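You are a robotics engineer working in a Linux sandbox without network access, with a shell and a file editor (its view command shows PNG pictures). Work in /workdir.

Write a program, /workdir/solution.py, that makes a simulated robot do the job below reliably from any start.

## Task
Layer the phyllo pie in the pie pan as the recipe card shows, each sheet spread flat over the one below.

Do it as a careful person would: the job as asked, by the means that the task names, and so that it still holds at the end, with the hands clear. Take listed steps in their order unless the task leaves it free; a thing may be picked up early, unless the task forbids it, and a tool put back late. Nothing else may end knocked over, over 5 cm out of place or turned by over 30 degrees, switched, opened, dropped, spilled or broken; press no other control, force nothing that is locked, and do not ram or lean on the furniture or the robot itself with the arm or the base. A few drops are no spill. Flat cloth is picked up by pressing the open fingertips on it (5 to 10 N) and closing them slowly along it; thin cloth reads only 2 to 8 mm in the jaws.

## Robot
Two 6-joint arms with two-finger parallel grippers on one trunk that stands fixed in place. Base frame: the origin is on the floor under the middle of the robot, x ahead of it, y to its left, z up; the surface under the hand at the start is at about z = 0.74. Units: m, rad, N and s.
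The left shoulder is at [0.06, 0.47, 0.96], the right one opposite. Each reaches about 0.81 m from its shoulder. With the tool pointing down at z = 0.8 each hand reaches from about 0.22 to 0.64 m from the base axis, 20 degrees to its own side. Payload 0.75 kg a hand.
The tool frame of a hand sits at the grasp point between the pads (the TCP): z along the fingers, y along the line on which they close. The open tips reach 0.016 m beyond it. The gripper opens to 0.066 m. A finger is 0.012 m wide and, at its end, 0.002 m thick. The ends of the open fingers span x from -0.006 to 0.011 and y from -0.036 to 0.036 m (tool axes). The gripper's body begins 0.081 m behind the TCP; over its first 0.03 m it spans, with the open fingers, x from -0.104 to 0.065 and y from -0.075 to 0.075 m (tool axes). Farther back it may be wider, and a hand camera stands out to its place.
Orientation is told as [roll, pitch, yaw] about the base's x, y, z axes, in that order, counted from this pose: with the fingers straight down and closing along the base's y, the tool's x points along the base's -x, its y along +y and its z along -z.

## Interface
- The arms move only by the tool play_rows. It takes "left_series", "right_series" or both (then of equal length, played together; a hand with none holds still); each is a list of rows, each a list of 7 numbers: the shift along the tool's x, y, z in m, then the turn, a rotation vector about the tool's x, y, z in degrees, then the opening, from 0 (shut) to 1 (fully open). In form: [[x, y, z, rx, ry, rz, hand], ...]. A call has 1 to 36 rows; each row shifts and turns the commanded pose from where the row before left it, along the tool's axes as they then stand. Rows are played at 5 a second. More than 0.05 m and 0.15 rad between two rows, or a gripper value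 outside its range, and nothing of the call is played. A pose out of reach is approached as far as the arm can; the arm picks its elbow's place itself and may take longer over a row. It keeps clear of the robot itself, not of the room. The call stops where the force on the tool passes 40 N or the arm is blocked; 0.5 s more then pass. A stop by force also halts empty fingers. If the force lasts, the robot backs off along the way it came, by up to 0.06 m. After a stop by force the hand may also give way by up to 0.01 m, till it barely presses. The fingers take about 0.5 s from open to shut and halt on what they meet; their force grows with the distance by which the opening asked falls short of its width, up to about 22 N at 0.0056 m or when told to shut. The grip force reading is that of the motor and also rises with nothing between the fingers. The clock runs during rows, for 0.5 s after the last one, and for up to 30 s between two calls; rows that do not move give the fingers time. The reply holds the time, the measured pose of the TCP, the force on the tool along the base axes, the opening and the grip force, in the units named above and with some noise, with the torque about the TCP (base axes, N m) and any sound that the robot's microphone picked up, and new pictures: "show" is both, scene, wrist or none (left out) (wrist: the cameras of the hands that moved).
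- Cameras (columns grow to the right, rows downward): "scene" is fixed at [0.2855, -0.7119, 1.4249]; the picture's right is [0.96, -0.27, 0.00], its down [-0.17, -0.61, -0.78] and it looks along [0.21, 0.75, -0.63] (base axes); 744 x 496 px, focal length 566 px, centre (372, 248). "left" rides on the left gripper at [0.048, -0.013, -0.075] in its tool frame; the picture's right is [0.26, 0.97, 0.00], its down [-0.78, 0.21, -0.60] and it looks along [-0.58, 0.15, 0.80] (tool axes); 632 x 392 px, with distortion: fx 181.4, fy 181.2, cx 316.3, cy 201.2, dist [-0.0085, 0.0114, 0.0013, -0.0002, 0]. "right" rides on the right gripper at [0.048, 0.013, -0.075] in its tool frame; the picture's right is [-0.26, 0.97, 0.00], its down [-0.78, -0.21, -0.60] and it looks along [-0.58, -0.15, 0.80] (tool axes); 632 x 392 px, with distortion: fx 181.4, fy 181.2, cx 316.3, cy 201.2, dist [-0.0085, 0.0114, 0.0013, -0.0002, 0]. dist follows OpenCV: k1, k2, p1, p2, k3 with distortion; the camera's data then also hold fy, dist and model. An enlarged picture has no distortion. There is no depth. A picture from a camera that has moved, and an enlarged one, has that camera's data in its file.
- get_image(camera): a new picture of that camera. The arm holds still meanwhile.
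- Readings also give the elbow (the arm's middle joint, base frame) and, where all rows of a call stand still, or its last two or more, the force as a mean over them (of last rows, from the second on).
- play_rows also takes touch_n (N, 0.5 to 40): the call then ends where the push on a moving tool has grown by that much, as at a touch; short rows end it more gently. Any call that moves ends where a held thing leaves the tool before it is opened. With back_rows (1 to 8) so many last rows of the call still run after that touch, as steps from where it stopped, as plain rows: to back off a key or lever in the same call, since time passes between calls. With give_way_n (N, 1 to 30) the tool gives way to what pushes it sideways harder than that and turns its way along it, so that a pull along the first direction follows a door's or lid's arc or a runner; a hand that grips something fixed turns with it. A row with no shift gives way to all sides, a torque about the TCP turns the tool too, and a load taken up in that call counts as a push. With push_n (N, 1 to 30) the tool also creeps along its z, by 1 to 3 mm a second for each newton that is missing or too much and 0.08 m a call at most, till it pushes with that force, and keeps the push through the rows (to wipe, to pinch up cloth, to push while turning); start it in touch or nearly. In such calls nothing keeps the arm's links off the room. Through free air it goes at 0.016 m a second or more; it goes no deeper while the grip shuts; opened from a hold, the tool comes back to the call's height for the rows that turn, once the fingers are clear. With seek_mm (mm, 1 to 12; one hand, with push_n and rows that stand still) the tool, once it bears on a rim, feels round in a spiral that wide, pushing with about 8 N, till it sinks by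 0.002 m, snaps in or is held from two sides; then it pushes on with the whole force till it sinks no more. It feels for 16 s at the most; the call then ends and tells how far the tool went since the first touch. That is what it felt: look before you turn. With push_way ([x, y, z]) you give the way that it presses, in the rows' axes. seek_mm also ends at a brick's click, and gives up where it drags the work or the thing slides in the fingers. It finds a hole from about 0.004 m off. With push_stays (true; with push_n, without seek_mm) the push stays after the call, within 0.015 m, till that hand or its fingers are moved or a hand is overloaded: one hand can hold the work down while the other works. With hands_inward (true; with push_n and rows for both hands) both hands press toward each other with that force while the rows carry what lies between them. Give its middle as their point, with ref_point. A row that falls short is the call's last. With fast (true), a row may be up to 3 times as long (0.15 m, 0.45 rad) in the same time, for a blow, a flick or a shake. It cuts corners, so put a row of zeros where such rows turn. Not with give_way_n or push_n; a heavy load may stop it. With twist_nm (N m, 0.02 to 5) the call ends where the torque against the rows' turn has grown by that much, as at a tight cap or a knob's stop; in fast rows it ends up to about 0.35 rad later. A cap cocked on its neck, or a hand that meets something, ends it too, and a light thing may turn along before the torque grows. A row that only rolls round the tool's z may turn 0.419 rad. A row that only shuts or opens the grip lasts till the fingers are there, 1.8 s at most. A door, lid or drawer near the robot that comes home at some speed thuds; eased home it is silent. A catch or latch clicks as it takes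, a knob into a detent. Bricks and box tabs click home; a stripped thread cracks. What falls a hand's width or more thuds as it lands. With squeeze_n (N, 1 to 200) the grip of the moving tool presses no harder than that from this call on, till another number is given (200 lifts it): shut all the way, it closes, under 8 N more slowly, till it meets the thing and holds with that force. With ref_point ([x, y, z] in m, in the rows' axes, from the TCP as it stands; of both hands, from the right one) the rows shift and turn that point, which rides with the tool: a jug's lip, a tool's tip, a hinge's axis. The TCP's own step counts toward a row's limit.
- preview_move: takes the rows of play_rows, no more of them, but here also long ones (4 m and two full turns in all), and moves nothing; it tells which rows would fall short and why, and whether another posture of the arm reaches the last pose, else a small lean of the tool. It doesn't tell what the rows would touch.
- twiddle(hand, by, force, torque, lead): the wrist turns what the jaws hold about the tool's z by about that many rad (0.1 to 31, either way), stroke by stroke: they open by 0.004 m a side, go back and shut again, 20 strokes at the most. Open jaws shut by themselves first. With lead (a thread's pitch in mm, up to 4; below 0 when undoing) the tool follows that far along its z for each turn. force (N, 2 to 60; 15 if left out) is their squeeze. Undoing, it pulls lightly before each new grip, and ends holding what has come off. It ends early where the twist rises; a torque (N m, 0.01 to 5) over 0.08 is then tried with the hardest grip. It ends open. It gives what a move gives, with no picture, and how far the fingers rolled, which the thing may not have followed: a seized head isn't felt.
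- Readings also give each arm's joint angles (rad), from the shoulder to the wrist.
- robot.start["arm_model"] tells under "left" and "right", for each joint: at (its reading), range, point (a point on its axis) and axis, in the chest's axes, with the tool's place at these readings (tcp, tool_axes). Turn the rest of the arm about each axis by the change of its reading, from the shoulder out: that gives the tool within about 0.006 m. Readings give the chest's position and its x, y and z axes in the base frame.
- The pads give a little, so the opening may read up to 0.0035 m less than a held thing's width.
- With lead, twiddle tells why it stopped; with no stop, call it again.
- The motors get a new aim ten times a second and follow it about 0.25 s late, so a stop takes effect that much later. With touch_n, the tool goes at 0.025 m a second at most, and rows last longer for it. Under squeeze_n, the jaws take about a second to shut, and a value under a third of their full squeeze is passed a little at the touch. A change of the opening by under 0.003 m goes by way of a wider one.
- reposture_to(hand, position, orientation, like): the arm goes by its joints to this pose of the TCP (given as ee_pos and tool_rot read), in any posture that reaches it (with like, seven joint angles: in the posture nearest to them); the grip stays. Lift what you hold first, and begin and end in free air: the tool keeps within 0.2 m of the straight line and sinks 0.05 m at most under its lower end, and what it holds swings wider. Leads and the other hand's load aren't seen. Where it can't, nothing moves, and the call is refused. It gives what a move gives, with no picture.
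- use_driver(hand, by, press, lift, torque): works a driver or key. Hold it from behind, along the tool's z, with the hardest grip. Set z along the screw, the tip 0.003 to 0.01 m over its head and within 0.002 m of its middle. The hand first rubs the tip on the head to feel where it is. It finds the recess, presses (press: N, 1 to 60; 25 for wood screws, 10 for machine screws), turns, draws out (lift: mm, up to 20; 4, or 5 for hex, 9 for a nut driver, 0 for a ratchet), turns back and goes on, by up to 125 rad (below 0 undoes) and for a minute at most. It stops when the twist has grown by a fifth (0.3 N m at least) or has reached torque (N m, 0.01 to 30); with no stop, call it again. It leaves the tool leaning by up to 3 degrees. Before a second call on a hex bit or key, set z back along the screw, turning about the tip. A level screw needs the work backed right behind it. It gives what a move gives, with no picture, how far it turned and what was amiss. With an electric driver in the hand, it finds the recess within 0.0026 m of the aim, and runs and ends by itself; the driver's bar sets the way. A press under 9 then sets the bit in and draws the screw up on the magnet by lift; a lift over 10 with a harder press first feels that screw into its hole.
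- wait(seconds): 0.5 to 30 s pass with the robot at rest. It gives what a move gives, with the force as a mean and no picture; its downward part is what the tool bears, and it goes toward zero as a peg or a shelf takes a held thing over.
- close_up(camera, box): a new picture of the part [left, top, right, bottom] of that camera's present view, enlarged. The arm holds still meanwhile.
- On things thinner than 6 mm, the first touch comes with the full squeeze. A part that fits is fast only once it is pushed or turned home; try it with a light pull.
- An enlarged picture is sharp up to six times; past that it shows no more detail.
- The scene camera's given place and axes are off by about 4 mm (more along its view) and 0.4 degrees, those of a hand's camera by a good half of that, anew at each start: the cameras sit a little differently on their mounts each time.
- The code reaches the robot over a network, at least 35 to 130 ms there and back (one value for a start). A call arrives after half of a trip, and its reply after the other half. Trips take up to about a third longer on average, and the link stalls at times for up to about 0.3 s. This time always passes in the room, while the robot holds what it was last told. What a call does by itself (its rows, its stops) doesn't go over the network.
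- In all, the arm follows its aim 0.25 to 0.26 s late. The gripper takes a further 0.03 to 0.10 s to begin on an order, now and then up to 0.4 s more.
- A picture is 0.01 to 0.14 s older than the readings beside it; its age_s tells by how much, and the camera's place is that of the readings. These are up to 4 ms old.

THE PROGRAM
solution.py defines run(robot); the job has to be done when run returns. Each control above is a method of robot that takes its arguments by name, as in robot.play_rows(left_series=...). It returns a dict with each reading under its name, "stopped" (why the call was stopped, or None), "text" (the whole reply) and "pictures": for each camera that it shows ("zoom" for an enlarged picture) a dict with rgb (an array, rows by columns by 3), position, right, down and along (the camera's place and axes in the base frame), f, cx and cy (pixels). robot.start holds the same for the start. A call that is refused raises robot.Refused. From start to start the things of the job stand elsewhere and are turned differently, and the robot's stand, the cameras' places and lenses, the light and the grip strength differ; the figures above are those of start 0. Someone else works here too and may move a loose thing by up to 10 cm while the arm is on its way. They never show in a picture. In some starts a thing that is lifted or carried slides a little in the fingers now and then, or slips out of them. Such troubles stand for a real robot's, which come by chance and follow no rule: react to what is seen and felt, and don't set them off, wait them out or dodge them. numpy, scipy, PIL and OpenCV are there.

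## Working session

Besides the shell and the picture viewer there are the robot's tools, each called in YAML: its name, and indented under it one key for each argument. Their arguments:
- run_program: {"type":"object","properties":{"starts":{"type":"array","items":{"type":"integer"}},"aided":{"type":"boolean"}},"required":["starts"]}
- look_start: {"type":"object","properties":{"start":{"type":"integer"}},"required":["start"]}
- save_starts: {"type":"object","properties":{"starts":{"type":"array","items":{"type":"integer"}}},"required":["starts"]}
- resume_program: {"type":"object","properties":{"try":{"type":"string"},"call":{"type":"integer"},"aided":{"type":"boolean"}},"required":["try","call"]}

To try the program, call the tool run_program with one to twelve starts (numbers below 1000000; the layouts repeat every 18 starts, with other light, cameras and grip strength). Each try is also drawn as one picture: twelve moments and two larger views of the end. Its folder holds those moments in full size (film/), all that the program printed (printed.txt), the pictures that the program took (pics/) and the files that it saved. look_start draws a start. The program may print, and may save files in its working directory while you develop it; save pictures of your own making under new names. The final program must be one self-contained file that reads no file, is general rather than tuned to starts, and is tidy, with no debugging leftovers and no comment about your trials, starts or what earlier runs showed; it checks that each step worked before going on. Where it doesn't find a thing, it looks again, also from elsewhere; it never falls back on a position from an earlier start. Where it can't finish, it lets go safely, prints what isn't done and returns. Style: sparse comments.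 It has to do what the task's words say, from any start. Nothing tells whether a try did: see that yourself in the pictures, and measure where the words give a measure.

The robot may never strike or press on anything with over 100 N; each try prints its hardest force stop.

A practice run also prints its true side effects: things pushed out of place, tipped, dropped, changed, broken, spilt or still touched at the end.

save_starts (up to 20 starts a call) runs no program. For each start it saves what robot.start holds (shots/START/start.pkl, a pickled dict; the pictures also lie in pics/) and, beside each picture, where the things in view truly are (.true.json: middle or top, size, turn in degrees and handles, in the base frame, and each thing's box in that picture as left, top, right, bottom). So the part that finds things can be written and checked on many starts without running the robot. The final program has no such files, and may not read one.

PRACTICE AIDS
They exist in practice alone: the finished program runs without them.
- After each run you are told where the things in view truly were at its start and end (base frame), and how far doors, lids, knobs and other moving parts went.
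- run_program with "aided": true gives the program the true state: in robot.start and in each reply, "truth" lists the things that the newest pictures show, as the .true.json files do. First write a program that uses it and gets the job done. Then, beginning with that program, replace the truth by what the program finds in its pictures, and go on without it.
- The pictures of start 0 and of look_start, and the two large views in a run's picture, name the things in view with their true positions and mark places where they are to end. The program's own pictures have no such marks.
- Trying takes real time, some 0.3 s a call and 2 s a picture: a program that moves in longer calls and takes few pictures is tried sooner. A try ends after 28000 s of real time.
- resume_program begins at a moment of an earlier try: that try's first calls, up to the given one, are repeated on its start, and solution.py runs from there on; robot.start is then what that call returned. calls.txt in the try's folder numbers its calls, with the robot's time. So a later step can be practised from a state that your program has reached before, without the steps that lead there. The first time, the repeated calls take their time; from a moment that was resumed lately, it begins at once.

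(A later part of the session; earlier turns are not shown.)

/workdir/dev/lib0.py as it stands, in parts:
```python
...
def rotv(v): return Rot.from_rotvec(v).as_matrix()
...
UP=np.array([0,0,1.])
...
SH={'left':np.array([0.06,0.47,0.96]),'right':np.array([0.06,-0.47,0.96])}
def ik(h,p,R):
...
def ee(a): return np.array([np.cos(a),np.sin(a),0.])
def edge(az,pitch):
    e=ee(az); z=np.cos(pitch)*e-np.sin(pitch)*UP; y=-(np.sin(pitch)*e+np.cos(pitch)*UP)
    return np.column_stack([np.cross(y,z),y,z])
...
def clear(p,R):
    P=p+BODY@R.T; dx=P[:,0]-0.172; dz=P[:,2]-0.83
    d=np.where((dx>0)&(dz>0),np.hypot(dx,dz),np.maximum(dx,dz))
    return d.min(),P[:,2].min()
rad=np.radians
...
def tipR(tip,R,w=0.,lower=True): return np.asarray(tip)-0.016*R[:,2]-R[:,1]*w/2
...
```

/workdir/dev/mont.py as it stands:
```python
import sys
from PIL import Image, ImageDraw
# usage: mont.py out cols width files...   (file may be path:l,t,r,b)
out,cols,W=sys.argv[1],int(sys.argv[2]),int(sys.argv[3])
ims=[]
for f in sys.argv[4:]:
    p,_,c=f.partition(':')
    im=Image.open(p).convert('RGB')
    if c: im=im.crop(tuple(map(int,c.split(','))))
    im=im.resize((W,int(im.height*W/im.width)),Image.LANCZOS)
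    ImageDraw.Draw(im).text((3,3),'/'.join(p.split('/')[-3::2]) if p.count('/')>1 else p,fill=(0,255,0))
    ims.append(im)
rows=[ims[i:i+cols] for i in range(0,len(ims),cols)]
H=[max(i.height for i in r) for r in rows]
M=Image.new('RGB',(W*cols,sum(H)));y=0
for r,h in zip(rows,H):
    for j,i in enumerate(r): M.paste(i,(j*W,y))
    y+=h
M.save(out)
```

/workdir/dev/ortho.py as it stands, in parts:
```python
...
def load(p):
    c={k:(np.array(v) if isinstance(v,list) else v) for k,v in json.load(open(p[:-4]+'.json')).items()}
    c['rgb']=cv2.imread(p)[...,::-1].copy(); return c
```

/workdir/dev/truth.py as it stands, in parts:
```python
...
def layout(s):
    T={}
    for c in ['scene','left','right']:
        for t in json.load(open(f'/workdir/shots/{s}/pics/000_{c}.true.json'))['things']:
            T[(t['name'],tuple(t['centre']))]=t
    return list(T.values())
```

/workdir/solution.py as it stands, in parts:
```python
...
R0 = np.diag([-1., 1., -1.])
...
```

View /workdir/start0/pics/000_scene.png

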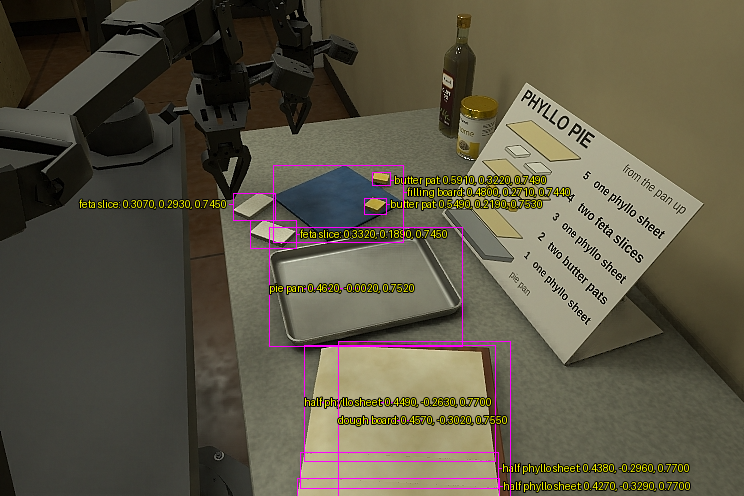

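```bash
cd /workdir; cat > dev/t4.py <<'E'
import sys; sys.path.insert(0,'dev')
from lib0 import *; from truth import layout
for s in range(18):
    T=layout(s); pan=[t for t in T if 'pan' in t['name']][0]; c=np.array(pan['centre']); py=rad((pan['yaw']+180)%180-90)
    sh=sorted([t for t in T if 'sheet' in t['name']],key=lambda t:-t['centre'][1])
    o=f"{s:2d} pan {c[0]:.3f} {c[1]:+.3f} {np.degrees(py):+.0f} "
    t=c+0.10*ee(py); t[2]=0.96
    d=t-SH['right']; o+=f"R {np.linalg.norm(d):.3f} az{np.degrees(np.arctan2(d[1],d[0])):.0f} L {np.linalg.norm(t-SH['left']):.3f} | "
    for q in sh:
        k=np.array(q['own_corners']); d=k[3]-k[0]; m=(k[0]+k[1])/2
        o+=f"A {k[0][0]:.3f} {k[0][1]:+.3f} {k[0][2]:.3f} mx {m[0]:.3f} y{np.degrees(np.arctan2(d[1],d[0])):+.0f} L{np.linalg.norm(m-SH['left']):.2f} | "
    print(o)
E
python dev/t4.py; python - <<'E'
import pickle
st=pickle.load(open('/workdir/shots/0/start.pkl','rb'))
print(st.keys())
import pprint; pprint.pprint(st['arm_model']['right'],width=200)
E
cat shots/0/pics/000_scene.true.json | head -c 2500
```

```text
 0 pan 0.462 -0.002 +1 R 0.687 az43 L 0.688 | A 0.363 -0.140 0.762 mx 0.335 y-19 L0.77 | A 0.352 -0.173 0.762 mx 0.324 y-19 L0.80 | A 0.341 -0.206 0.763 mx 0.312 y-19 L0.83 | 
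 1 pan 0.414 +0.084 -5 R 0.709 az50 L 0.601 | A 0.292 -0.074 0.762 mx 0.272 y-12 L0.69 | A 0.285 -0.108 0.762 mx 0.265 y-12 L0.72 | A 0.277 -0.142 0.763 mx 0.258 y-13 L0.75 | 
 2 pan 0.455 -0.034 +0 R 0.660 az41 L 0.706 | A 0.396 -0.195 0.762 mx 0.365 y-21 L0.83 | A 0.384 -0.228 0.762 mx 0.353 y-20 L0.86 | A 0.371 -0.260 0.763 mx 0.340 y-21 L0.88 | 
 3 pan 0.516 -0.031 +2 R 0.711 az39 L 0.746 | A 0.356 -0.266 0.762 mx 0.382 y+17 L0.90 | A 0.366 -0.299 0.762 mx 0.392 y+17 L0.94 | A 0.376 -0.333 0.763 mx 0.402 y+17 L0.97 | 
 4 pan 0.451 +0.083 -2 R 0.737 az48 L 0.627 | A 0.309 -0.114 0.762 mx 0.320 y+7 L0.75 | A 0.313 -0.149 0.762 mx 0.324 y+7 L0.78 | A 0.317 -0.184 0.763 mx 0.328 y+7 L0.81 | 
 5 pan 0.472 -0.052 +0 R 0.661 az39 L 0.731 | A 0.260 -0.210 0.762 mx 0.264 y+3 L0.82 | A 0.262 -0.245 0.762 mx 0.266 y+3 L0.85 | A 0.263 -0.279 0.763 mx 0.267 y+2 L0.89 | 
 6 pan 0.418 +0.052 +1 R 0.696 az49 L 0.619 | A 0.382 -0.105 0.762 mx 0.347 y-23 L0.74 | A 0.368 -0.137 0.762 mx 0.333 y-23 L0.77 | A 0.354 -0.169 0.763 mx 0.319 y-23 L0.79 | 
 7 pan 0.434 +0.039 +6 R 0.703 az48 L 0.633 | A 0.306 -0.199 0.762 mx 0.332 y+17 L0.83 | A 0.317 -0.232 0.762 mx 0.343 y+17 L0.86 | A 0.326 -0.266 0.763 mx 0.352 y+17 L0.89 | 
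 8 pan 0.506 -0.039 -2 R 0.693 az38 L 0.749 | A 0.411 -0.193 0.762 mx 0.406 y-3 L0.85 | A 0.410 -0.228 0.762 mx 0.404 y-3 L0.88 | A 0.407 -0.262 0.763 mx 0.402 y-3 L0.91 | 
 9 pan 0.492 +0.047 +1 R 0.743 az44 L 0.679 | A 0.336 -0.094 0.762 mx 0.317 y-12 L0.73 | A 0.328 -0.128 0.762 mx 0.309 y-12 L0.76 | A 0.321 -0.162 0.763 mx 0.302 y-12 L0.78 | 
10 pan 0.534 +0.085 -7 R 0.789 az43 L 0.697 | A 0.410 -0.072 0.762 mx 0.381 y-19 L0.73 | A 0.399 -0.106 0.762 mx 0.370 y-19 L0.76 | A 0.387 -0.138 0.763 mx 0.359 y-19 L0.78 | 
11 pan 0.472 +0.032 +2 R 0.719 az45 L 0.671 | A 0.370 -0.207 0.762 mx 0.392 y+15 L0.86 | A 0.379 -0.241 0.762 mx 0.401 y+15 L0.89 | A 0.388 -0.275 0.763 mx 0.410 y+15 L0.92 | 
12 pan 0.400 +0.123 +0 R 0.738 az53 L 0.560 | A 0.332 -0.022 0.762 mx 0.310 y-14 L0.66 | A 0.324 -0.056 0.762 mx 0.302 y-14 L0.69 | A 0.315 -0.090 0.763 mx 0.293 y-14 L0.71 | 
13 pan 0.450 +0.163 -4 R 0.795 az52 L 0.582 | A 0.320 -0.065 0.762 mx 0.344 y+16 L0.71 | A 0.330 -0.099 0.762 mx 0.354 y+16 L0.74 | A 0.339 -0.133 0.763 mx 0.363 y+16 L0.78 | 
14 pan 0.509 +0.073 -8 R 0.762 az44 L 0.685 | A 0.344 -0.095 0.762 mx 0.334 y-6 L0.74 | A 0.340 -0.130 0.762 mx 0.331 y-6 L0.77 | A 0.336 -0.164 0.763 mx 0.327 y-6 L0.79 | 
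15 pan 0.444 +0.071 -4 R 0.721 az48 L 0.632 | A 0.275 -0.172 0.762 mx 0.295 y+13 L0.79 | A 0.284 -0.206 0.762 mx 0.304 y+13 L0.82 | A 0.291 -0.240 0.763 mx 0.312 y+13 L0.86 | 
16 pan 0.483 +0.081 +2 R 0.762 az47 L 0.650 | A 0.293 -0.114 0.762 mx 0.293 y+0 L0.74 | A 0.294 -0.149 0.762 mx 0.294 y+0 L0.77 | A 0.293 -0.184 0.763 mx 0.293 y+0 L0.80 | 
17 pan 0.412 -0.073 -6 R 0.594 az41 L 0.714 | A 0.315 -0.243 0.762 mx 0.305 y-6 L0.86 | A 0.311 -0.278 0.762 mx 0.302 y-6 L0.89 | A 0.308 -0.313 0.763 mx 0.298 y-6 L0.92 | 
dict_keys(['stopped', 'text', 'clock', 'left_ee_pos', 'left_tool_rot', 'left_ft_force', 'left_ft_torque', 'left_width', 'left_grasp_force', 'left_joint angles', 'left_elbow', 'right_ee_pos', 'right_tool_rot', 'right_ft_force', 'right_ft_torque', 'right_width', 'right_grasp_force', 'right_joint angles', 'right_elbow', 'chest position', 'chest axes', 'pictures', 'arm_model'])
{'at': [1.05907, 0.29042, 0.0, 1.20532, 0.00052, 1.66312, 1.05366],
 'axis': [[0.0, 0.0, 1.0], [-0.8719, 0.4897, 0.0], [0.0, 0.0, 0.0], [-0.8719, 0.4897, 0.0], [0.4884, 0.8694, 0.0749], [-0.8719, 0.4897, 0.0006], [-0.009, -0.0148, -0.9999]],
 'point': [[0.06, -0.47, -0.048], [0.06, -0.47, 0.0], [0.06, -0.47, 0.0], [0.13, -0.3453, 0.2704], [0.2277, -0.1715, 0.2854], [0.2765, -0.0845, 0.2929], [0.2756, -0.0861, 0.1881]],
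 'range': [[-3.05433, 3.05433], [-1.81514, 1.22173], [0.0, 0.0], [0.03491, 3.10669], [-3.05433, 3.05433], [-1.8326, 2.19911], [-3.05433, 3.05433]],
 'slides': [False, False, False, False, False, False, False],
 'tcp': [0.2748, -0.0875, 0.0931],
 'tool_axes': [[-1.0, -0.0045, 0.0083], [-0.0046, 0.9999, -0.0148], [-0.0082, -0.0148, -0.9999]]}
{"time_s": 0.0, "things": [{"name": "half phyllo sheet", "centre": [0.427, -0.329, 0.77], "corners": [[0.284, -0.375, 0.763], [0.513, -0.452, 0.77], [0.57, -0.283, 0.77], [0.341, -0.206, 0.763]], "top_z": 0.771, "own_corners": [[0.341, -0.206, 0.763], [0.284, -0.375, 0.763], [0.513, -0.452, 0.77], [0.57, -0.283, 0.77]], "lies_open": 1.0, "box": [297, 478, 499, 496]}, {"name": "half phyllo sheet", "centre": [0.438, -0.296, 0.77], "corners": [[0.295, -0.342, 0.763], [0.524, -0.419, 0.771], [0.581, -0.25, 0.77], [0.352, -0.173, 0.762]], "top_z": 0.771, "own_corners": [[0.352, -0.173, 0.762], [0.295, -0.342, 0.763], [0.524, -0.419, 0.771], [0.581, -0.25, 0.77]], "lies_open": 1.0, "box": [300, 452, 498, 488]}, {"name": "half phyllo sheet", "centre": [0.449, -0.263, 0.77], "corners": [[0.306, -0.309, 0.764], [0.536, -0.386, 0.771], [0.592, -0.217, 0.77], [0.363, -0.14, 0.762]], "top_z": 0.772, "own_corners": [[0.363, -0.14, 0.762], [0.306, -0.309, 0.764], [0.536, -0.386, 0.771], [0.592, -0.217, 0.77]], "lies_open": 1.0, "box": [304, 345, 495, 461]}, {"name": "butter pat", "centre": [0.549, 0.219, 0.753], "size": [0.034, 0.034, 0.01], "yaw": -139.0, "tilt": 0, "foot_top_z": [0.748, 0.758], "box": [364, 198, 386, 214]}, {"name": "butter pat", "centre": [0.591, 0.322, 0.749], "size": [0.034, 0.034, 0.01], "yaw": 65.0, "tilt": 10, "foot_top_z": [0.74, 0.758], "box": [372, 172, 390, 185]}, {"name": "feta slice", "centre": [0.332, 0.189, 0.745],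 "size": [0.046, 0.078, 0.011], "yaw": 46.0, "tilt": 0, "foot_top_z": [0.74, 0.751], "box": [250, 220, 296, 248]}, {"name": "feta slice", "centre": [0.307, 0.293, 0.745], "size": [0.046, 0.078, 0.011], "yaw": -49.0, "tilt": 0, "foot_top_z": [0.74, 0.751], "box": [233, 193, 275, 220]}, {"name": "pie pan", "centre": [0.462, -0.002, 0.752], "size": [0.225, 0.29, 0.024], "yaw": -89.0, "tilt": 0, "foot_top_z": [0.74, 0.764], "box": [269, 227, 462, 346]}, {"name": "filling board", "centre": [0.48, 0.271, 0.744], "size": [0.2, 0.2, 0.008], "yaw": -65.0, "tilt": 0, "foot_top_z": [0.74, 0.748], "box": [273, 165, 403, 242]}, {"name": "dough board", "centre": [0.457, -0.302, 0.755], "size": [0.27, 0.23, 0.03], "yaw": -109.0, "tilt": 0, "foot_top_z": [0.74, 0.77], "box": [338, 341, 510, 496]}]}
```

```bash
cd /workdir; cat > dev/t5.py <<'E'
import sys; sys.path.insert(0,'dev')
from lib0 import *; from truth import layout
def fr(y,az,b,ph): return edge(y+rad(az),rad(ph))@rotv([0,-rad(b),0])
for s in range(18):
    T=layout(s)
    sh=sorted([t for t in T if 'sheet' in t['name']],key=lambda t:-t['centre'][1])
    q=min(sh,key=lambda t:t['own_corners'][0][0])
    k=np.array(q['own_corners']); d=k[3]-k[0]; y=np.arctan2(d[1],d[0]); K=k[0]*[1,1,0]; u=ee(y); v=np.cross(UP,u)
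    o=f"{s:2d} Ax {K[0]:.3f} y{np.degrees(y):+.0f} "
    for az,b in [(0,0),(30,0),(15,15),(0,30),(-15,45),(0,45)]:
        for ph in range(35,91,5):
            R=fr(y,az,b,ph); ok=True; zl=9
            for a,c,z in [(-0.01,-0.01,0.752),(0.02,-0.089,0.775)]:
                p=tipR(K+a*u+c*v+z*UP,R,0.04); cl,zm=clear(p,R); ok&=cl>0.004; zl=min(zl,zm)
            if ok: break
        qq,r=ik('right',p,R)
        o+=f"| ({az},{b}) ph{ph} zl{zl:.3f} q{np.degrees(qq[4:]).round().astype(int)}"
    print(o)
E
python dev/t5.py; ls pics | head -30
```

```text
 0 Ax 0.341 y-19 | (0,0) ph35 zl0.754 q[-88  54  73]| (30,0) ph35 zl0.754 q[-139   54   89]| (15,15) ph35 zl0.749 q[-146   57  101]| (0,30) ph35 zl0.741 q[-150   67  114]| (-15,45) ph45 zl0.739 q[-161   69  129]| (0,45) ph45 zl0.739 q[168  70 123]
 1 Ax 0.277 y-13 | (0,0) ph70 zl0.796 q[-38  32  12]| (30,0) ph70 zl0.796 q[-39  19 -18]| (15,15) ph70 zl0.786 q[-53   3   5]| (0,30) ph80 zl0.782 q[ 123   15 -164]| (-15,45) ph90 zl0.767 q[ 143   39 -174]| (0,45) ph80 zl0.765 q[133  40 175]
 2 Ax 0.371 y-21 | (0,0) ph35 zl0.754 q[-101   52   78]| (30,0) ph35 zl0.754 q[-155   56   90]| (15,15) ph35 zl0.749 q[-163   60  102]| (0,30) ph35 zl0.741 q[-168   70  112]| (-15,45) ph45 zl0.739 q[-179   71  126]| (0,45) ph35 zl0.732 q[159  82 110]
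 3 Ax 0.356 y+17 | (0,0) ph35 zl0.754 q[-175   50   89]| (30,0) ph35 zl0.754 q[127  48 100]| (15,15) ph35 zl0.749 q[121  50 111]| (0,30) ph35 zl0.741 q[118  56 118]| (-15,45) ph35 zl0.732 q[117  64 120]| (0,45) ph35 zl0.732 q[ 95  64 130]
 4 Ax 0.309 y+7 | (0,0) ph50 zl0.773 q[-91  30  44]| (30,0) ph50 zl0.773 q[-158   17   76]| (15,15) ph40 zl0.754 q[-176   39  101]| (0,30) ph35 zl0.741 q[-179   57  109]| (-15,45) ph45 zl0.739 q[171  57 126]| (0,45) ph35 zl0.732 q[152  66 116]
 5 Ax 0.260 y+3 | (0,0) ph80 zl0.805 q[-15  25 -40]| (30,0) ph80 zl0.805 q[ -2  22 -83]| (15,15) ph75 zl0.791 q[  53   15 -132]| (0,30) ph80 zl0.782 q[  83   27 -156]| (-15,45) ph90 zl0.767 q[  97   43 -165]| (0,45) ph75 zl0.763 q[ 97  45 174]
 6 Ax 0.354 y-23 | (0,0) ph35 zl0.754 q[-77  57  65]| (30,0) ph35 zl0.754 q[-122   50   80]| (15,15) ph35 zl0.749 q[-129   52   94]| (0,30) ph35 zl0.741 q[-133   59  108]| (-15,45) ph45 zl0.739 q[-143   61  126]| (0,45) ph45 zl0.739 q[-172   65  126]
 7 Ax 0.306 y+17 | (0,0) ph50 zl0.773 q[-137   24   69]| (30,0) ph50 zl0.773 q[144  23 107]| (15,15) ph40 zl0.754 q[143  44 109]| (0,30) ph35 zl0.741 q[142  60 109]| (-15,45) ph40 zl0.735 q[137  64 119]| (0,45) ph35 zl0.732 q[115  65 119]
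 8 Ax 0.407 y-3 | (0,0) ph35 zl0.754 q[-138   46   81]| (30,0) ph35 zl0.754 q[163  47  93]| (15,15) ph35 zl0.749 q[156  49 104]| (0,30) ph35 zl0.741 q[152  56 112]| (-15,45) ph35 zl0.732 q[150  67 116]| (0,45) ph35 zl0.732 q[124  63 121]
 9 Ax 0.321 y-12 | (0,0) ph35 zl0.754 q[-88  54  70]| (30,0) ph40 zl0.761 q[-136   42   81]| (15,15) ph35 zl0.749 q[-145   55   99]| (0,30) ph40 zl0.746 q[-153   56  113]| (-15,45) ph50 zl0.743 q[-165   60  131]| (0,45) ph45 zl0.739 q[170  66 124]
10 Ax 0.387 y-19 | (0,0) ph35 zl0.754 q[-81  55  59]| (30,0) ph35 zl0.754 q[-128   45   76]| (15,15) ph35 zl0.749 q[-136   47   90]| (0,30) ph35 zl0.741 q[-142   54  104]| (-15,45) ph35 zl0.732 q[-144   64  115]| (0,45) ph35 zl0.732 q[-172   67  116]
11 Ax 0.370 y+15 | (0,0) ph35 zl0.754 q[-155   44   84]| (30,0) ph35 zl0.754 q[146  44  99]| (15,15) ph35 zl0.749 q[139  47 110]| (0,30) ph35 zl0.741 q[136  53 117]| (-15,45) ph35 zl0.732 q[135  63 120]| (0,45) ph35 zl0.732 q[111  61 128]
12 Ax 0.315 y-14 | (0,0) ph45 zl0.767 q[-67  50  48]| (30,0) ph45 zl0.767 q[-107   34   59]| (15,15) ph45 zl0.760 q[-122   34   82]| (0,30) ph50 zl0.755 q[-138   36  107]| (-15,45) ph55 zl0.747 q[-149   47  130]| (0,45) ph45 zl0.739 q[-168   58  125]
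13 Ax 0.320 y+16 | (0,0) ph40 zl0.761 q[-110   36   57]| (30,0) ph45 zl0.767 q[-176   19   87]| (15,15) ph40 zl0.754 q[172  31 106]| (0,30) ph35 zl0.741 q[171  47 112]| (-15,45) ph35 zl0.732 q[170  58 118]| (0,45) ph35 zl0.732 q[142  57 124]
14 Ax 0.336 y-6 | (0,0) ph35 zl0.754 q[-100   51   71]| (30,0) ph40 zl0.761 q[-152   40   83]| (15,15) ph35 zl0.749 q[-161   53   99]| (0,30) ph35 zl0.741 q[-166   62  110]| (-15,45) ph45 zl0.739 q[-177   63  125]| (0,45) ph35 zl0.732 q[163  74 114]
15 Ax 0.275 y+13 | (0,0) ph70 zl0.796 q[-35  18 -26]| (30,0) ph65 zl0.790 q[  25    4 -118]| (15,15) ph60 zl0.776 q[118  15 154]| (0,30) ph65 zl0.769 q[109  27 169]| (-15,45) ph70 zl0.759 q[117  42 167]| (0,45) ph45 zl0.739 q[124  59 127]
16 Ax 0.293 y+0 | (0,0) ph65 zl0.790 q[-48  28   7]| (30,0) ph60 zl0.785 q[-85  11  14]| (15,15) ph60 zl0.776 q[-169    7  106]| (0,30) ph60 zl0.765 q[167  23 137]| (-15,45) ph70 zl0.759 q[154  38 160]| (0,45) ph50 zl0.743 q[155  53 132]
17 Ax 0.308 y-6 | (0,0) ph55 zl0.779 q[-129   23   69]| (30,0) ph50 zl0.773 q[157  31  95]| (15,15) ph50 zl0.765 q[139  36 114]| (0,30) ph50 zl0.755 q[131  48 122]| (-15,45) ph55 zl0.747 q[123  57 130]| (0,45) ph45 zl0.739 q[107  61 120]
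a.png
m0.png
m1.png
m2.png
z.png
```

```bash
cd /workdir; ls runs/007_start8 runs/007_start8/pics runs/007_start8/film; cat runs/007_start8/printed.txt | cut -c1-220 | head -70
```

```text
runs/007_start8:
calls.txt
film
film.png
pics
printed.txt
solution.py

runs/007_start8/film:
00_0s.png
01_6s.png
02_12s.png
03_12s.png
04_15s.png
05_21s.png
06_24s.png
07_27s.png
08_31s.png
09_31s.png
10_37s.png
11_37s.png

runs/007_start8/pics:
000_left.json
000_left.png
000_right.json
000_right.png
000_scene.json
000_scene.png
011_right.json
011_right.png
011_scene.json
011_scene.png
013_right.json
013_right.png
013_scene.json
013_scene.png
014_scene.json
014_scene.png
016_scene.json
016_scene.png
018_scene.json
018_scene.png
021_right.json
021_right.png
021_scene.json
021_scene.png
jump l t=2.0 err=[ 2. -1. -6.] rot=1.4 q=[  4. -10.   0. 104.  -0.  87. -36.]
jump r t=4.0 err=[ -1.  -3. -11.] rot=1.6 q=[ 54.  12.   0. 121. -65.  41.  16.]
 r t=6.3 p=[ 0.396  -0.2096  0.7712] err=[-5. -3. -4.] rot=0.9 F=[-2.2, -2.6, 2.3] w=0.0405
  settle r t=7.3 p=[ 0.402  -0.2061  0.7732] err=[-4. -3. -7.] rot=1.4 F=[-1.7, -2.9, 0.9] w=0.0405
  settle r t=8.3 p=[ 0.4033 -0.2058  0.7746] err=[-2. -2. -7.] rot=1.0 F=[0.7, -1.1, -0.6] w=0.0405
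  settle r t=9.4 p=[ 0.4014 -0.2065  0.7736] err=[-2. -2. -9.] rot=1.1 F=[1.8, 2.5, -2.6] w=0.0405
 r t=10.8 p=[ 0.4231 -0.2095  0.7792] err=[-7. -4. -5.] rot=1.1 F=[-1.6, -1.9, 0.6] w=0.0405
 r t=12.2 p=[ 0.427  -0.2111  0.7994] err=[ -8.  -5. -15.] rot=2.2 F=[0.0, 0.7, -3.4] w=0.0405
      A [ 0.406 -0.262  0.766] B [ 0.397 -0.44   0.764] mid [0.522, -0.358, 0.77] yaw -3.3 1.0
      A [ 0.408 -0.227  0.767] B [ 0.399 -0.405  0.765] mid [0.524, -0.323, 0.77] yaw -3.3 1.0
      A [ 0.413 -0.194  0.785] B [ 0.4   -0.37   0.768] mid [0.526, -0.288, 0.771] yaw -3.1 1.0
 r t=14.9 p=[ 0.4302 -0.2823  0.8051] err=[ -2.  -1. -10.] rot=1.5 F=[1.9, 2.8, -3.2] w=0.0405
      A [ 0.407 -0.262  0.764] B [ 0.397 -0.44   0.764] mid [0.522, -0.358, 0.77] yaw -3.3 1.0
      A [ 0.409 -0.227  0.764] B [ 0.399 -0.405  0.764] mid [0.524, -0.323, 0.77] yaw -3.3 1.0
      A [ 0.413 -0.193  0.787] B [ 0.402 -0.37   0.784] mid [0.527, -0.288, 0.772] yaw -3.2 1.0
 r t=16.8 p=[ 0.4181 -0.2806  0.8017] err=[-0. -0. -4.] rot=0.8 F=[1.2, 1.0, 0.5] w=0.0015
      A [ 0.407 -0.262  0.763] B [ 0.397 -0.44   0.763] mid [0.522, -0.358, 0.77] yaw -3.3 1.0
      A [ 0.41  -0.228  0.762] B [ 0.399 -0.405  0.764] mid [0.524, -0.323, 0.77] yaw -3.2 1.0
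      A [ 0.417 -0.194  0.799] B [ 0.403 -0.37   0.796] mid [0.526, -0.289, 0.774] yaw -3.3 1.0
 r t=20.5 p=[ 0.516  -0.2879  1.0358] err=[-4.  0. -8.] rot=1.0 F=[-5.5, -2.9, -2.2] w=0.0015
      A [ 0.407 -0.262  0.763] B [ 0.397 -0.44   0.763] mid [0.522, -0.358, 0.77] yaw -3.3 1.0
      A [ 0.41  -0.228  0.761] B [ 0.399 -0.405  0.764] mid [0.524, -0.323, 0.77] yaw -3.2 1.0
      A [ 0.494 -0.206  1.033] B [ 0.554 -0.366  1.046] mid [0.535, -0.294, 0.92] yaw -28.0 0.16
 r t=24.1 p=[ 0.5923 -0.082   1.0051] err=[ -4.  -1. -12.] rot=1.6 F=[-7.5, -6.8, -1.6] w=0.0015
   INPAN [[56, 36, 253], [44, -100, 240], [151, -128, 38], [87, 1, 20]] mid [ 84. -48.] ang -24.6 0.29
 r t=25.6 p=[ 0.603  -0.0708  0.9601] err=[-2. -3. -7.] rot=1.0 F=[-0.3, 1.0, 3.0] w=0.0015
   INPAN [[72, 52, 209], [49, -78, 184], [178, -120, 0], [88, -31, 14]] mid [ 97. -44.] ang -40.5 0.33
 r t=27.0 p=[ 0.5849 -0.0555  0.9137] err=[ -1.  -3. -11.] rot=1.5 F=[-6.5, -7.4, -0.7] w=0.0015
   INPAN [[77, 74, 173], [53, -96, 154], [185, -94, 20], [115, -17, 41]] mid [108. -33.] ang -27.5 0.51
 r t=28.9 p=[ 0.5231 -0.0452  0.8502] err=[ -4.  -5. -28.] rot=2.6 F=[7.3, 8.3, -1.5] w=0.0015
   INPAN [[15, 83, 108], [13, -96, 111], [164, -82, 9], [112, -8, 46]] mid [ 76. -26.] ang -17.3 0.73
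 r t=30.7 p=[ 0.4526 -0.0433  0.8048] err=[ -4.  -6. -23.] rot=2.5 F=[4.3, 6.6, -2.8] w=0.0015
   INPAN [[-53, 81, 65], [-56, -96, 67], [157, -105, 15], [69, -32, 4]] mid [ 29. -38.] ang -20.0 0.82
 r t=32.3 p=[ 0.3944 -0.0409  0.7698] err=[ -2.  -6. -18.] rot=1.9 F=[2.4, 5.0, -2.9] w=0.0015
   INPAN [[-118, 82, 26], [-127, -94, 22], [112, -104, 4], [11, -28, 4]] mid [-31. -36.] ang -18.0 0.89
 r t=33.6 p=[ 0.3939 -0.0405  0.7696] err=[ -3.  -5. -19.] rot=1.8 F=[2.6, 5.2, -2.0] w=0.0265
   INPAN [[-122, 83, 14], [-131, -94, 13], [112, -105, 4], [10, -28, 4]] mid [-33. -36.] ang -18.0 0.91
 r t=36.6 p=[ 0.3683 -0.0381  0.9141] err=[ -4.  -4. -24.] rot=2.6 F=[0.6, 0.4, -2.9] w=0.0265
   INPAN [[-124, 83, 7], [-132, -95, 6], [111, -105, 4], [10, -28, 4]] mid [-34. -36.] ang -17.8 0.91
real 1797950551.0218058 114.60296750068665
```

```bash
cd /workdir; python dev/mont.py pics/a.png 2 744 runs/007_start8/pics/011_scene.png runs/007_start8/pics/011_right.png runs/007_start8/pics/013_scene.png runs/007_start8/pics/013_right.png runs/007_start8/pics/016_scene.png runs/007_start8/pics/021_scene.png
```

```text
(no output)
```

View /workdir/pics/a.png

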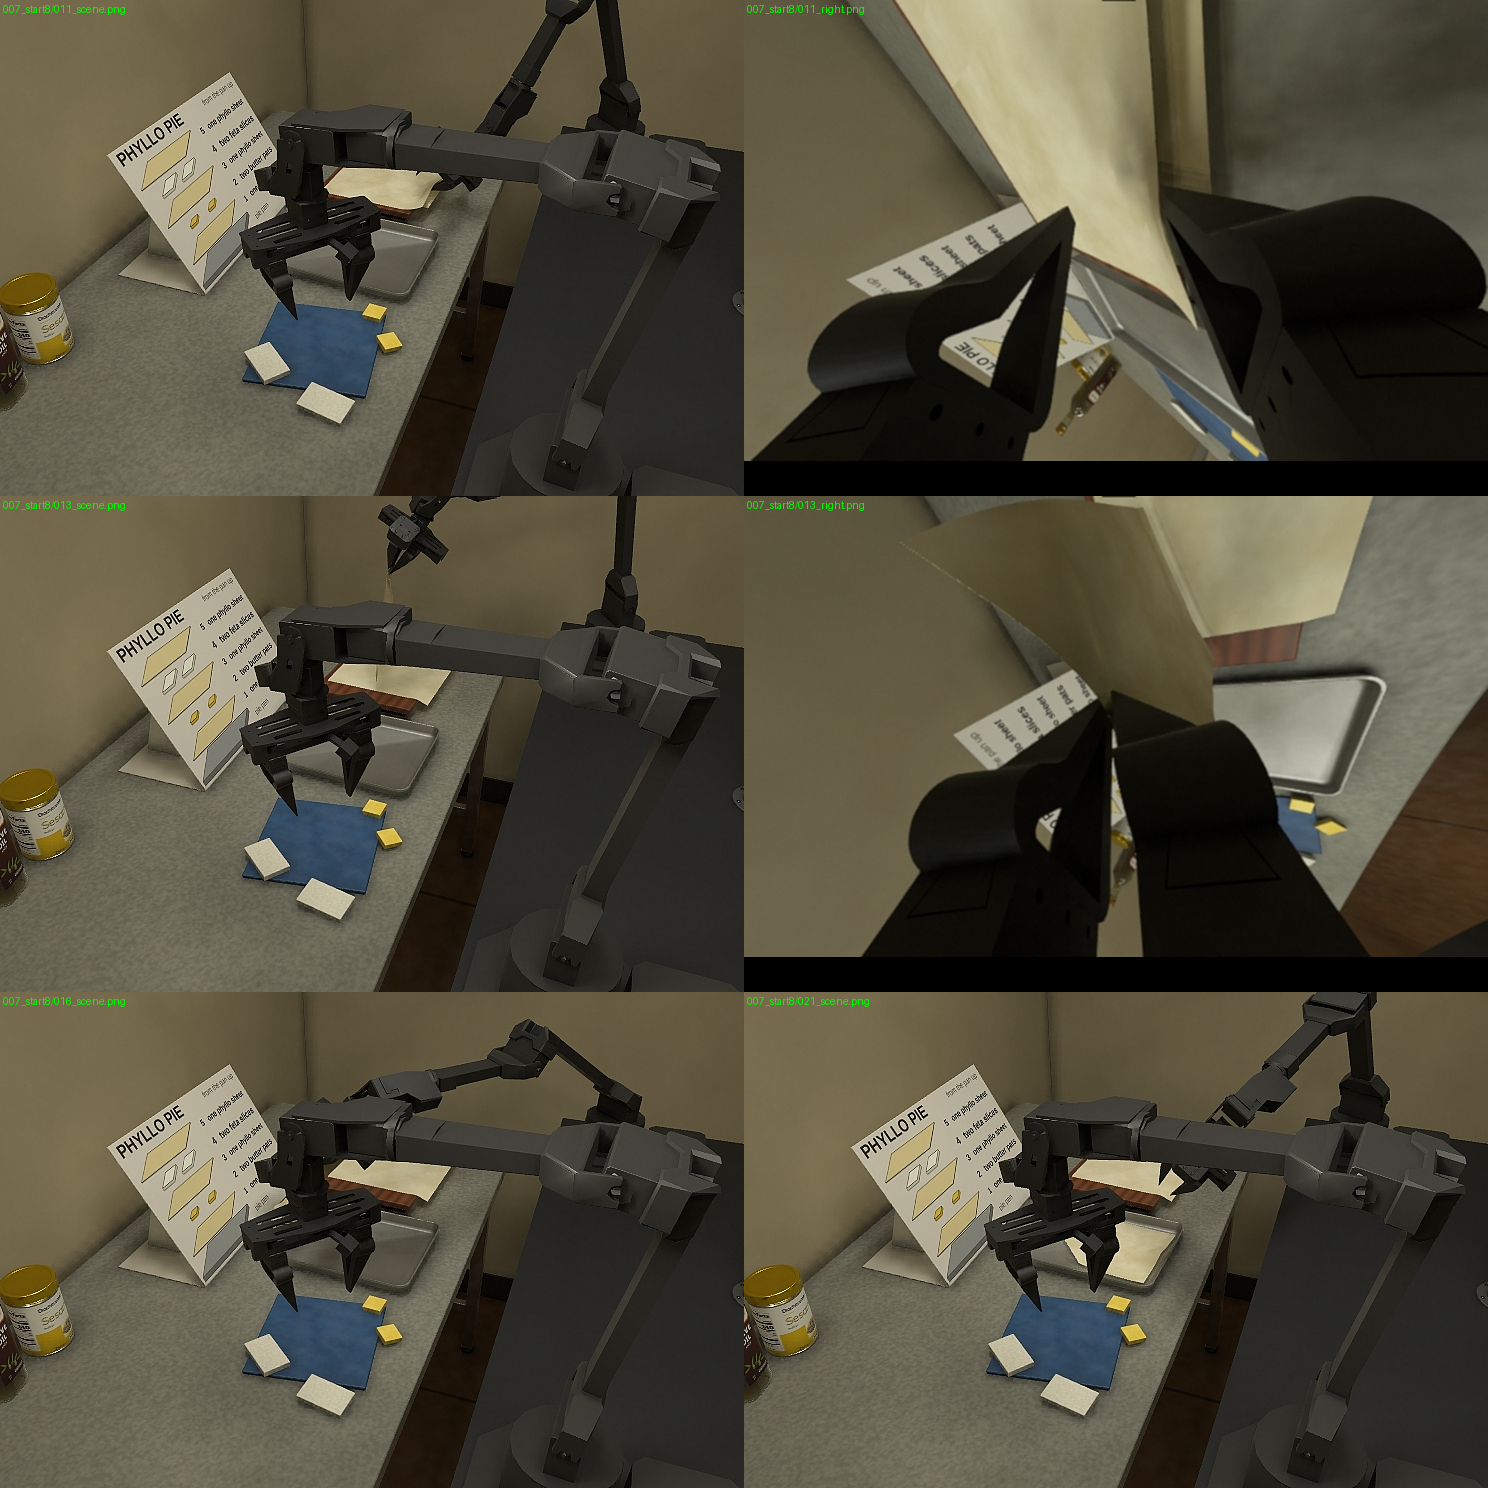

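```bash
cd /workdir; cat > dev/lib1.py <<'E'
import time, pickle
import numpy as np, cv2
from scipy.spatial.transform import Rotation as Rot
np.set_printoptions(precision=4, suppress=True, linewidth=170)
rad=np.radians; UP=np.array([0,0,1.]); R0 = np.diag([-1., 1., -1.])
def rpy2R(r): return Rot.from_euler('xyz', r).as_matrix() @ R0
def R2rpy(R): return Rot.from_matrix(R @ R0).as_euler('xyz')
def rotv(v): return Rot.from_rotvec(v).as_matrix()
def logR(R): return Rot.from_matrix(R).as_rotvec()
def unit(v): v=np.asarray(v,float); return v/np.linalg.norm(v)
def rz(a): return rotv([0,0,a])
def ee(a): return np.array([np.cos(a),np.sin(a),0.])
norm=np.linalg.norm
SH={'left':np.array([0.06,0.47,0.96]),'right':np.array([0.06,-0.47,0.96])}
L1,L2,L3=0.3059,0.300,0.1997
def ik(h,p,R):
    d=np.asarray(p)-L3*R[:,2]-SH[h]; az=np.arctan2(d[1],d[0]); r=norm(d)
    rr=min(r,L1+L2-1e-4)
    pol=np.arccos(d[2]/r); a1=np.arccos((L1*L1+rr*rr-L2*L2)/(2*L1*rr)); a2=np.arccos((L2*L2+rr*rr-L1*L1)/(2*L2*rr))
    q1=pol-a1-0.197; f=pol+a2
    M=Rot.from_euler('ZY',[az,f]).as_matrix().T@R
    q4,q5,q6=Rot.from_matrix(M).as_euler('ZYZ')
    s=1 if h=='right' else -1
    return np.array([s*az,q1,0,f-q1,s*q4,q5,s*q6]),r
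def edge(az,pitch,beta=0.):
    e=ee(az); z=np.cos(pitch)*e-np.sin(pitch)*UP; y=-(np.sin(pitch)*e+np.cos(pitch)*UP)
    return np.column_stack([np.cross(y,z),y,z])@rotv([0,-beta,0])
def box(x,y,z): return np.array(np.meshgrid(np.linspace(*x,3),np.linspace(*y,7),np.linspace(*z,3))).reshape(3,-1).T
BODY=np.vstack([box((-.02,.025),(-.075,.075),(-.105,-.081)),box((-.104,-.02),(-.025,.025),(-.125,-.081)),box((.03,.065),(-.005,.03),(-.1,-.07)),box((-.03,.03),(-.03,.03),(-.2,-.1)),box((-.015,.03),(-.06,.06),(-.08,-.045))])
def clear(p,R):
    P=p+BODY@R.T; dx=P[:,0]-0.172; dz=P[:,2]-0.83
    d=np.where((dx>0)&(dz>0),np.hypot(dx,dz),np.maximum(dx,dz))
    return d.min(),P[:,2].min()
def tipR(tip,R,w=0.): return np.asarray(tip)-0.016*R[:,2]-R[:,1]*w/2
def reach(h,p,R,m=0.598):
    d=p-L3*R[:,2]-SH[h]; r=norm(d)
    return p-d/r*max(0,r-m)
class Arm:
    def __init__(s,b,h):
        s.b=b; s.h=h; s.sync(); s.open=min(1.,b.last[h+'_width']/0.066)
    def pose(s): return np.array(s.b.last[s.h+'_ee_pos'],float), rpy2R(s.b.last[s.h+'_tool_rot'])
    def width(s): return s.b.last[s.h+'_width']
    def q(s): return np.array(s.b.last[s.h+'_joint angles'])
    def sync(s): s.cmd=s.goal=s.pose(); s.lift=np.zeros(2); s.trim=np.zeros(3)
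    def aim(s,p,R,q0,lift):
        q,_=ik(s.h,p,R); S=SH[s.h]; e=ee(q[0]*(1 if s.h=='right' else -1)); n=np.cross(UP,e)
        E=S+L1*(np.sin(q[1]+.197)*e+np.cos(q[1]+.197)*UP); G=p-0.1*R[:,2]
        band=rad(np.array([3.9*(G-S)@e,4.2*(G-E)@e])).clip(1e-3)*s.b.ff
        lift=np.clip(lift-8*(q-q0)[[1,3]]/band,0,1)
        for C,a in ((E,lift[1]*band[1]),(S,lift[0]*band[0])):
            T=rotv(-a*n); p=C+T@(p-C); R=T@R
        return reach(s.h,p+s.trim,R,0.601),R,q,lift
    def plan(s,wps,step,ang):
        p,R=s.goal; pc,Rc=s.cmd; o=s.open; q,_=ik(s.h,p,R); lift=s.lift; rows=[]; states=[]
        for w in wps:
            p1=p if w[0] is None else np.array(w[0],float); R1=R if w[1] is None else w[1]
            o1=w[2] if len(w)>2 and w[2] is not None else o
            p1=reach(s.h,p1,R1); rv=logR(R.T@R1)
            n=max(1,int(np.ceil(max(norm(p1-p)/step,norm(rv)/ang))),w[3] if len(w)>3 else 1)
            for t in np.arange(1,n+1)/n:
                Rg=R@rotv(rv*t); pg=reach(s.h,p+(p1-p)*t,Rg); og=float(np.clip(o+(o1-o)*t,0,1))
                pn,Rn,q,lift=s.aim(pg,Rg,q,lift)
                d=pn-pc; r=logR(Rc.T@Rn); m=int(np.ceil(max(norm(d)/0.048,norm(r)/0.145,1e-9)))
                for i in range(m):
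                    rows.append([float(x) for x in (*(Rc.T@d/m),*np.degrees(r/m),og)]); Rc=Rc@rotv(r/m); pc=pc+d/m
                    states.append(((pg,Rg),(pc,Rc),lift,og))
            p,R,o=p1,R1,o1
        return rows,states
    def go(s,wps,step=0.025,ang=0.11,tag='',quiet=False,show=None,learn=0.,**kw):
        rows,states=s.plan(wps,step,ang); b=s.b; h=s.h
        for i in range(0,len(rows),36):
            if show and i+36>=len(rows): kw['show']=show
            b.last=b.r.play_rows(**{h+'_series':rows[i:i+36]},**kw); b.note()
            if b.last['stopped']: break
        s.goal,s.cmd,s.lift,s.open=states[-1]
        p,R=s.pose(); e=p-s.goal[0]
        if not quiet: print(f"{tag} {h[0]} t={b.last['clock']:.1f} p={p.round(3)} err={(e*1000).round()} rot={np.degrees(norm(logR(R@s.goal[1].T))):.1f} F={b.last[h+'_ft_force']} w={s.width()} q={np.degrees(s.q()[4:]).round()}")
        if b.last['stopped'] or norm(e)>0.035: s.sync(); print('   resync',b.last['stopped']); return False
        if learn and norm(e)<0.015:
            t=s.trim-learn*e; s.trim=t*min(1,0.012/max(norm(t),1e-9))
        return True
    def jump(s,p,R,like=None):
        b=s.b; q=ik(s.h,p,R)[0] if like is None else like
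        b.last=b.r.reposture_to(hand=s.h,position=[float(x) for x in p],orientation=[float(x) for x in R2rpy(R)],like=[float(x) for x in q]); b.note()
        s.cmd=s.goal=(np.array(p,float),R); s.lift=np.zeros(2); s.trim=np.zeros(3); pm,Rm=s.pose()
        print(f"jump {s.h[0]} t={b.last['clock']:.1f} err={((pm-p)*1000).round()} rot={np.degrees(norm(logR(R@Rm.T))):.1f} q={np.degrees(s.q()).round()}")
class Bot:
    def __init__(s,robot):
        s.r=robot; s.last=robot.start; s.ff=0.9; s.L=Arm(s,'left'); s.R=Arm(s,'right')
    def note(s):
        ex=[l for l in s.last['text'].split('\n') if not l.startswith(('left_','right_','chest','clock','left joints','right joints','pictures','truth'))]
        if ex: print('   MSG',' | '.join(ex)[:300])
def things(rep,name): return [t for t in rep['truth'] if name in t['name']]
def getpan(rep):
    t=things(rep,'pan')[0]; return np.array(t['centre'])*[1,1,0], rad((t['yaw']+180)%180-90)
def sheets(rep): return [np.array(t['own_corners']) for t in things(rep,'sheet')]
def rel(rep,c,y,near,tag=''):
    u=ee(y); v=np.cross(UP,u)
    t=min(things(rep,'sheet'),key=lambda t:norm(np.array(t['own_corners'])[:2].mean(0)-near)); k=np.array(t['own_corners'])-c-0.744*UP
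    K=np.c_[k@u,k@v,k[:,2]]; a=K[0]-K[1]; d=K[3]-K[2]
    print('    ',tag,(K*1000).round().astype(int).tolist(),'top %.0f/%.0f bot %.0f/%.0f'%(norm(a)*1e3,np.degrees(np.arctan2(-a[0],a[1])),norm(d)*1e3,np.degrees(np.arctan2(-d[0],d[1]))),'open',t['lies_open'])
    return K
def pile(rep):
    print('     pile',' | '.join('%s %s %.0f %s'%((k[0]*1e3).round().astype(int),(k[1]*1e3).round().astype(int),np.degrees(np.arctan2(*(k[3]-k[0]+k[2]-k[1])[1::-1])),t['lies_open']) for t in things(rep,'sheet') for k in [np.array(t['own_corners'])]))
PANS=[(.462,-.002),(.414,.084),(.455,-.034),(.516,-.031),(.451,.083),(.472,-.052),(.418,.052),(.434,.039),(.506,-.039),(.492,.047),(.534,.085),(.472,.032),(.4,.123),(.45,.163),(.509,.073),(.444,.071),(.483,.081),(.412,-.073)]
def which(rep): return int(np.argmin(norm(np.array(PANS)-getpan(rep)[0][:2],axis=1)))
E
cat > dev/e7.py <<'E'
def run(robot):
    b=Bot(robot); A=b.R; n=which(robot.start); pc,py=getpan(robot.start); pu=ee(py)
    al=rad({8:0,2:0,3:30,11:30,0:30}[n])
    b.L.jump([0.2,0.62,1.1],rpy2R([0,0,rad(40)]))
    b.last=robot.get_image(camera='scene'); b.last={**robot.start,**b.last}
    K0=sorted(sheets(robot.start),key=lambda k:-k[0][1])
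    for i in range(2):
        k=min(sheets(b.last),key=lambda k:norm(k[0]-K0[i][0])); d=k[3]-k[0]; y=np.arctan2(d[1],d[0]); K=k[0]*[1,1,0]; u=ee(y); v=np.cross(UP,u)
        R=edge(y+al,rad(45)); w=0.04
        def P(a,c,z,w): return tipR(K+a*u+c*v+z*UP,R,w)
        A.jump(P(-0.015,-0.012,0.88,w),R)
        A.go([(P(-0.012,-0.012,0.78,w),R,w/0.066),(P(-0.012,-0.012,0.752,w),R)],step=0.02,learn=0.7)
        A.go([(P(0.012,-0.012,0.752,w),R),(P(0.018,-0.012,0.78,w),R)],step=0.008); pile(b.last)
        A.go([(P(0.022,-0.089,0.78,w),R)],step=0.008)
        A.go([(P(0.022,-0.089,0.785,0),R,0,4),(None,None,0,2)],show='wrist'); pile(b.last)
        T=K+0.022*u-0.089*v
        R1=edge(y,rad(45),al)
        A.go([(tipR(T+0.01*u+0.82*UP,R),R),(tipR(T+0.05*u+0.92*UP,R1),R1),(tipR(T+0.12*u+1.02*UP,R1),R1)],step=0.02); rel(b.last,A.pose()[0]*[1,1,0],y,A.pose()[0],'hang')
        for j in range(2):
            b.last=robot.wait(seconds=0.7); rel(b.last,A.pose()[0]*[1,1,0],y,A.pose()[0],'hang')
        Tn=pc-0.10*pu
        for j,(s,h,ph) in enumerate([(0.21,0.27,30),(0.21,0.27,30),(0.21,0.235,30),(0.19,0.205,32),(0.16,0.17,35),(0.11,0.115,40),(0.05,0.06,45),(0.0,0.025,45)]):
            R2=edge(py,rad(ph),al); p=tipR(Tn+s*pu+(0.744+h)*UP,R2)
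            A.go([(p,R2,0,3)],step=0.015,show='scene' if j in (1,4) else None); rel(b.last,pc,py,A.pose()[0])
        A.go([(None,None,0.4,3)])
        A.go([(A.goal[0]-0.025*pu+0.012*UP,None),(A.goal[0]-0.025*pu+0.15*UP,None)],step=0.015,show='both'); rel(b.last,pc,py,Tn+0.744*UP,'END')
E
cat dev/lib1.py dev/e7.py > solution.py
```

```text
(no output)
```

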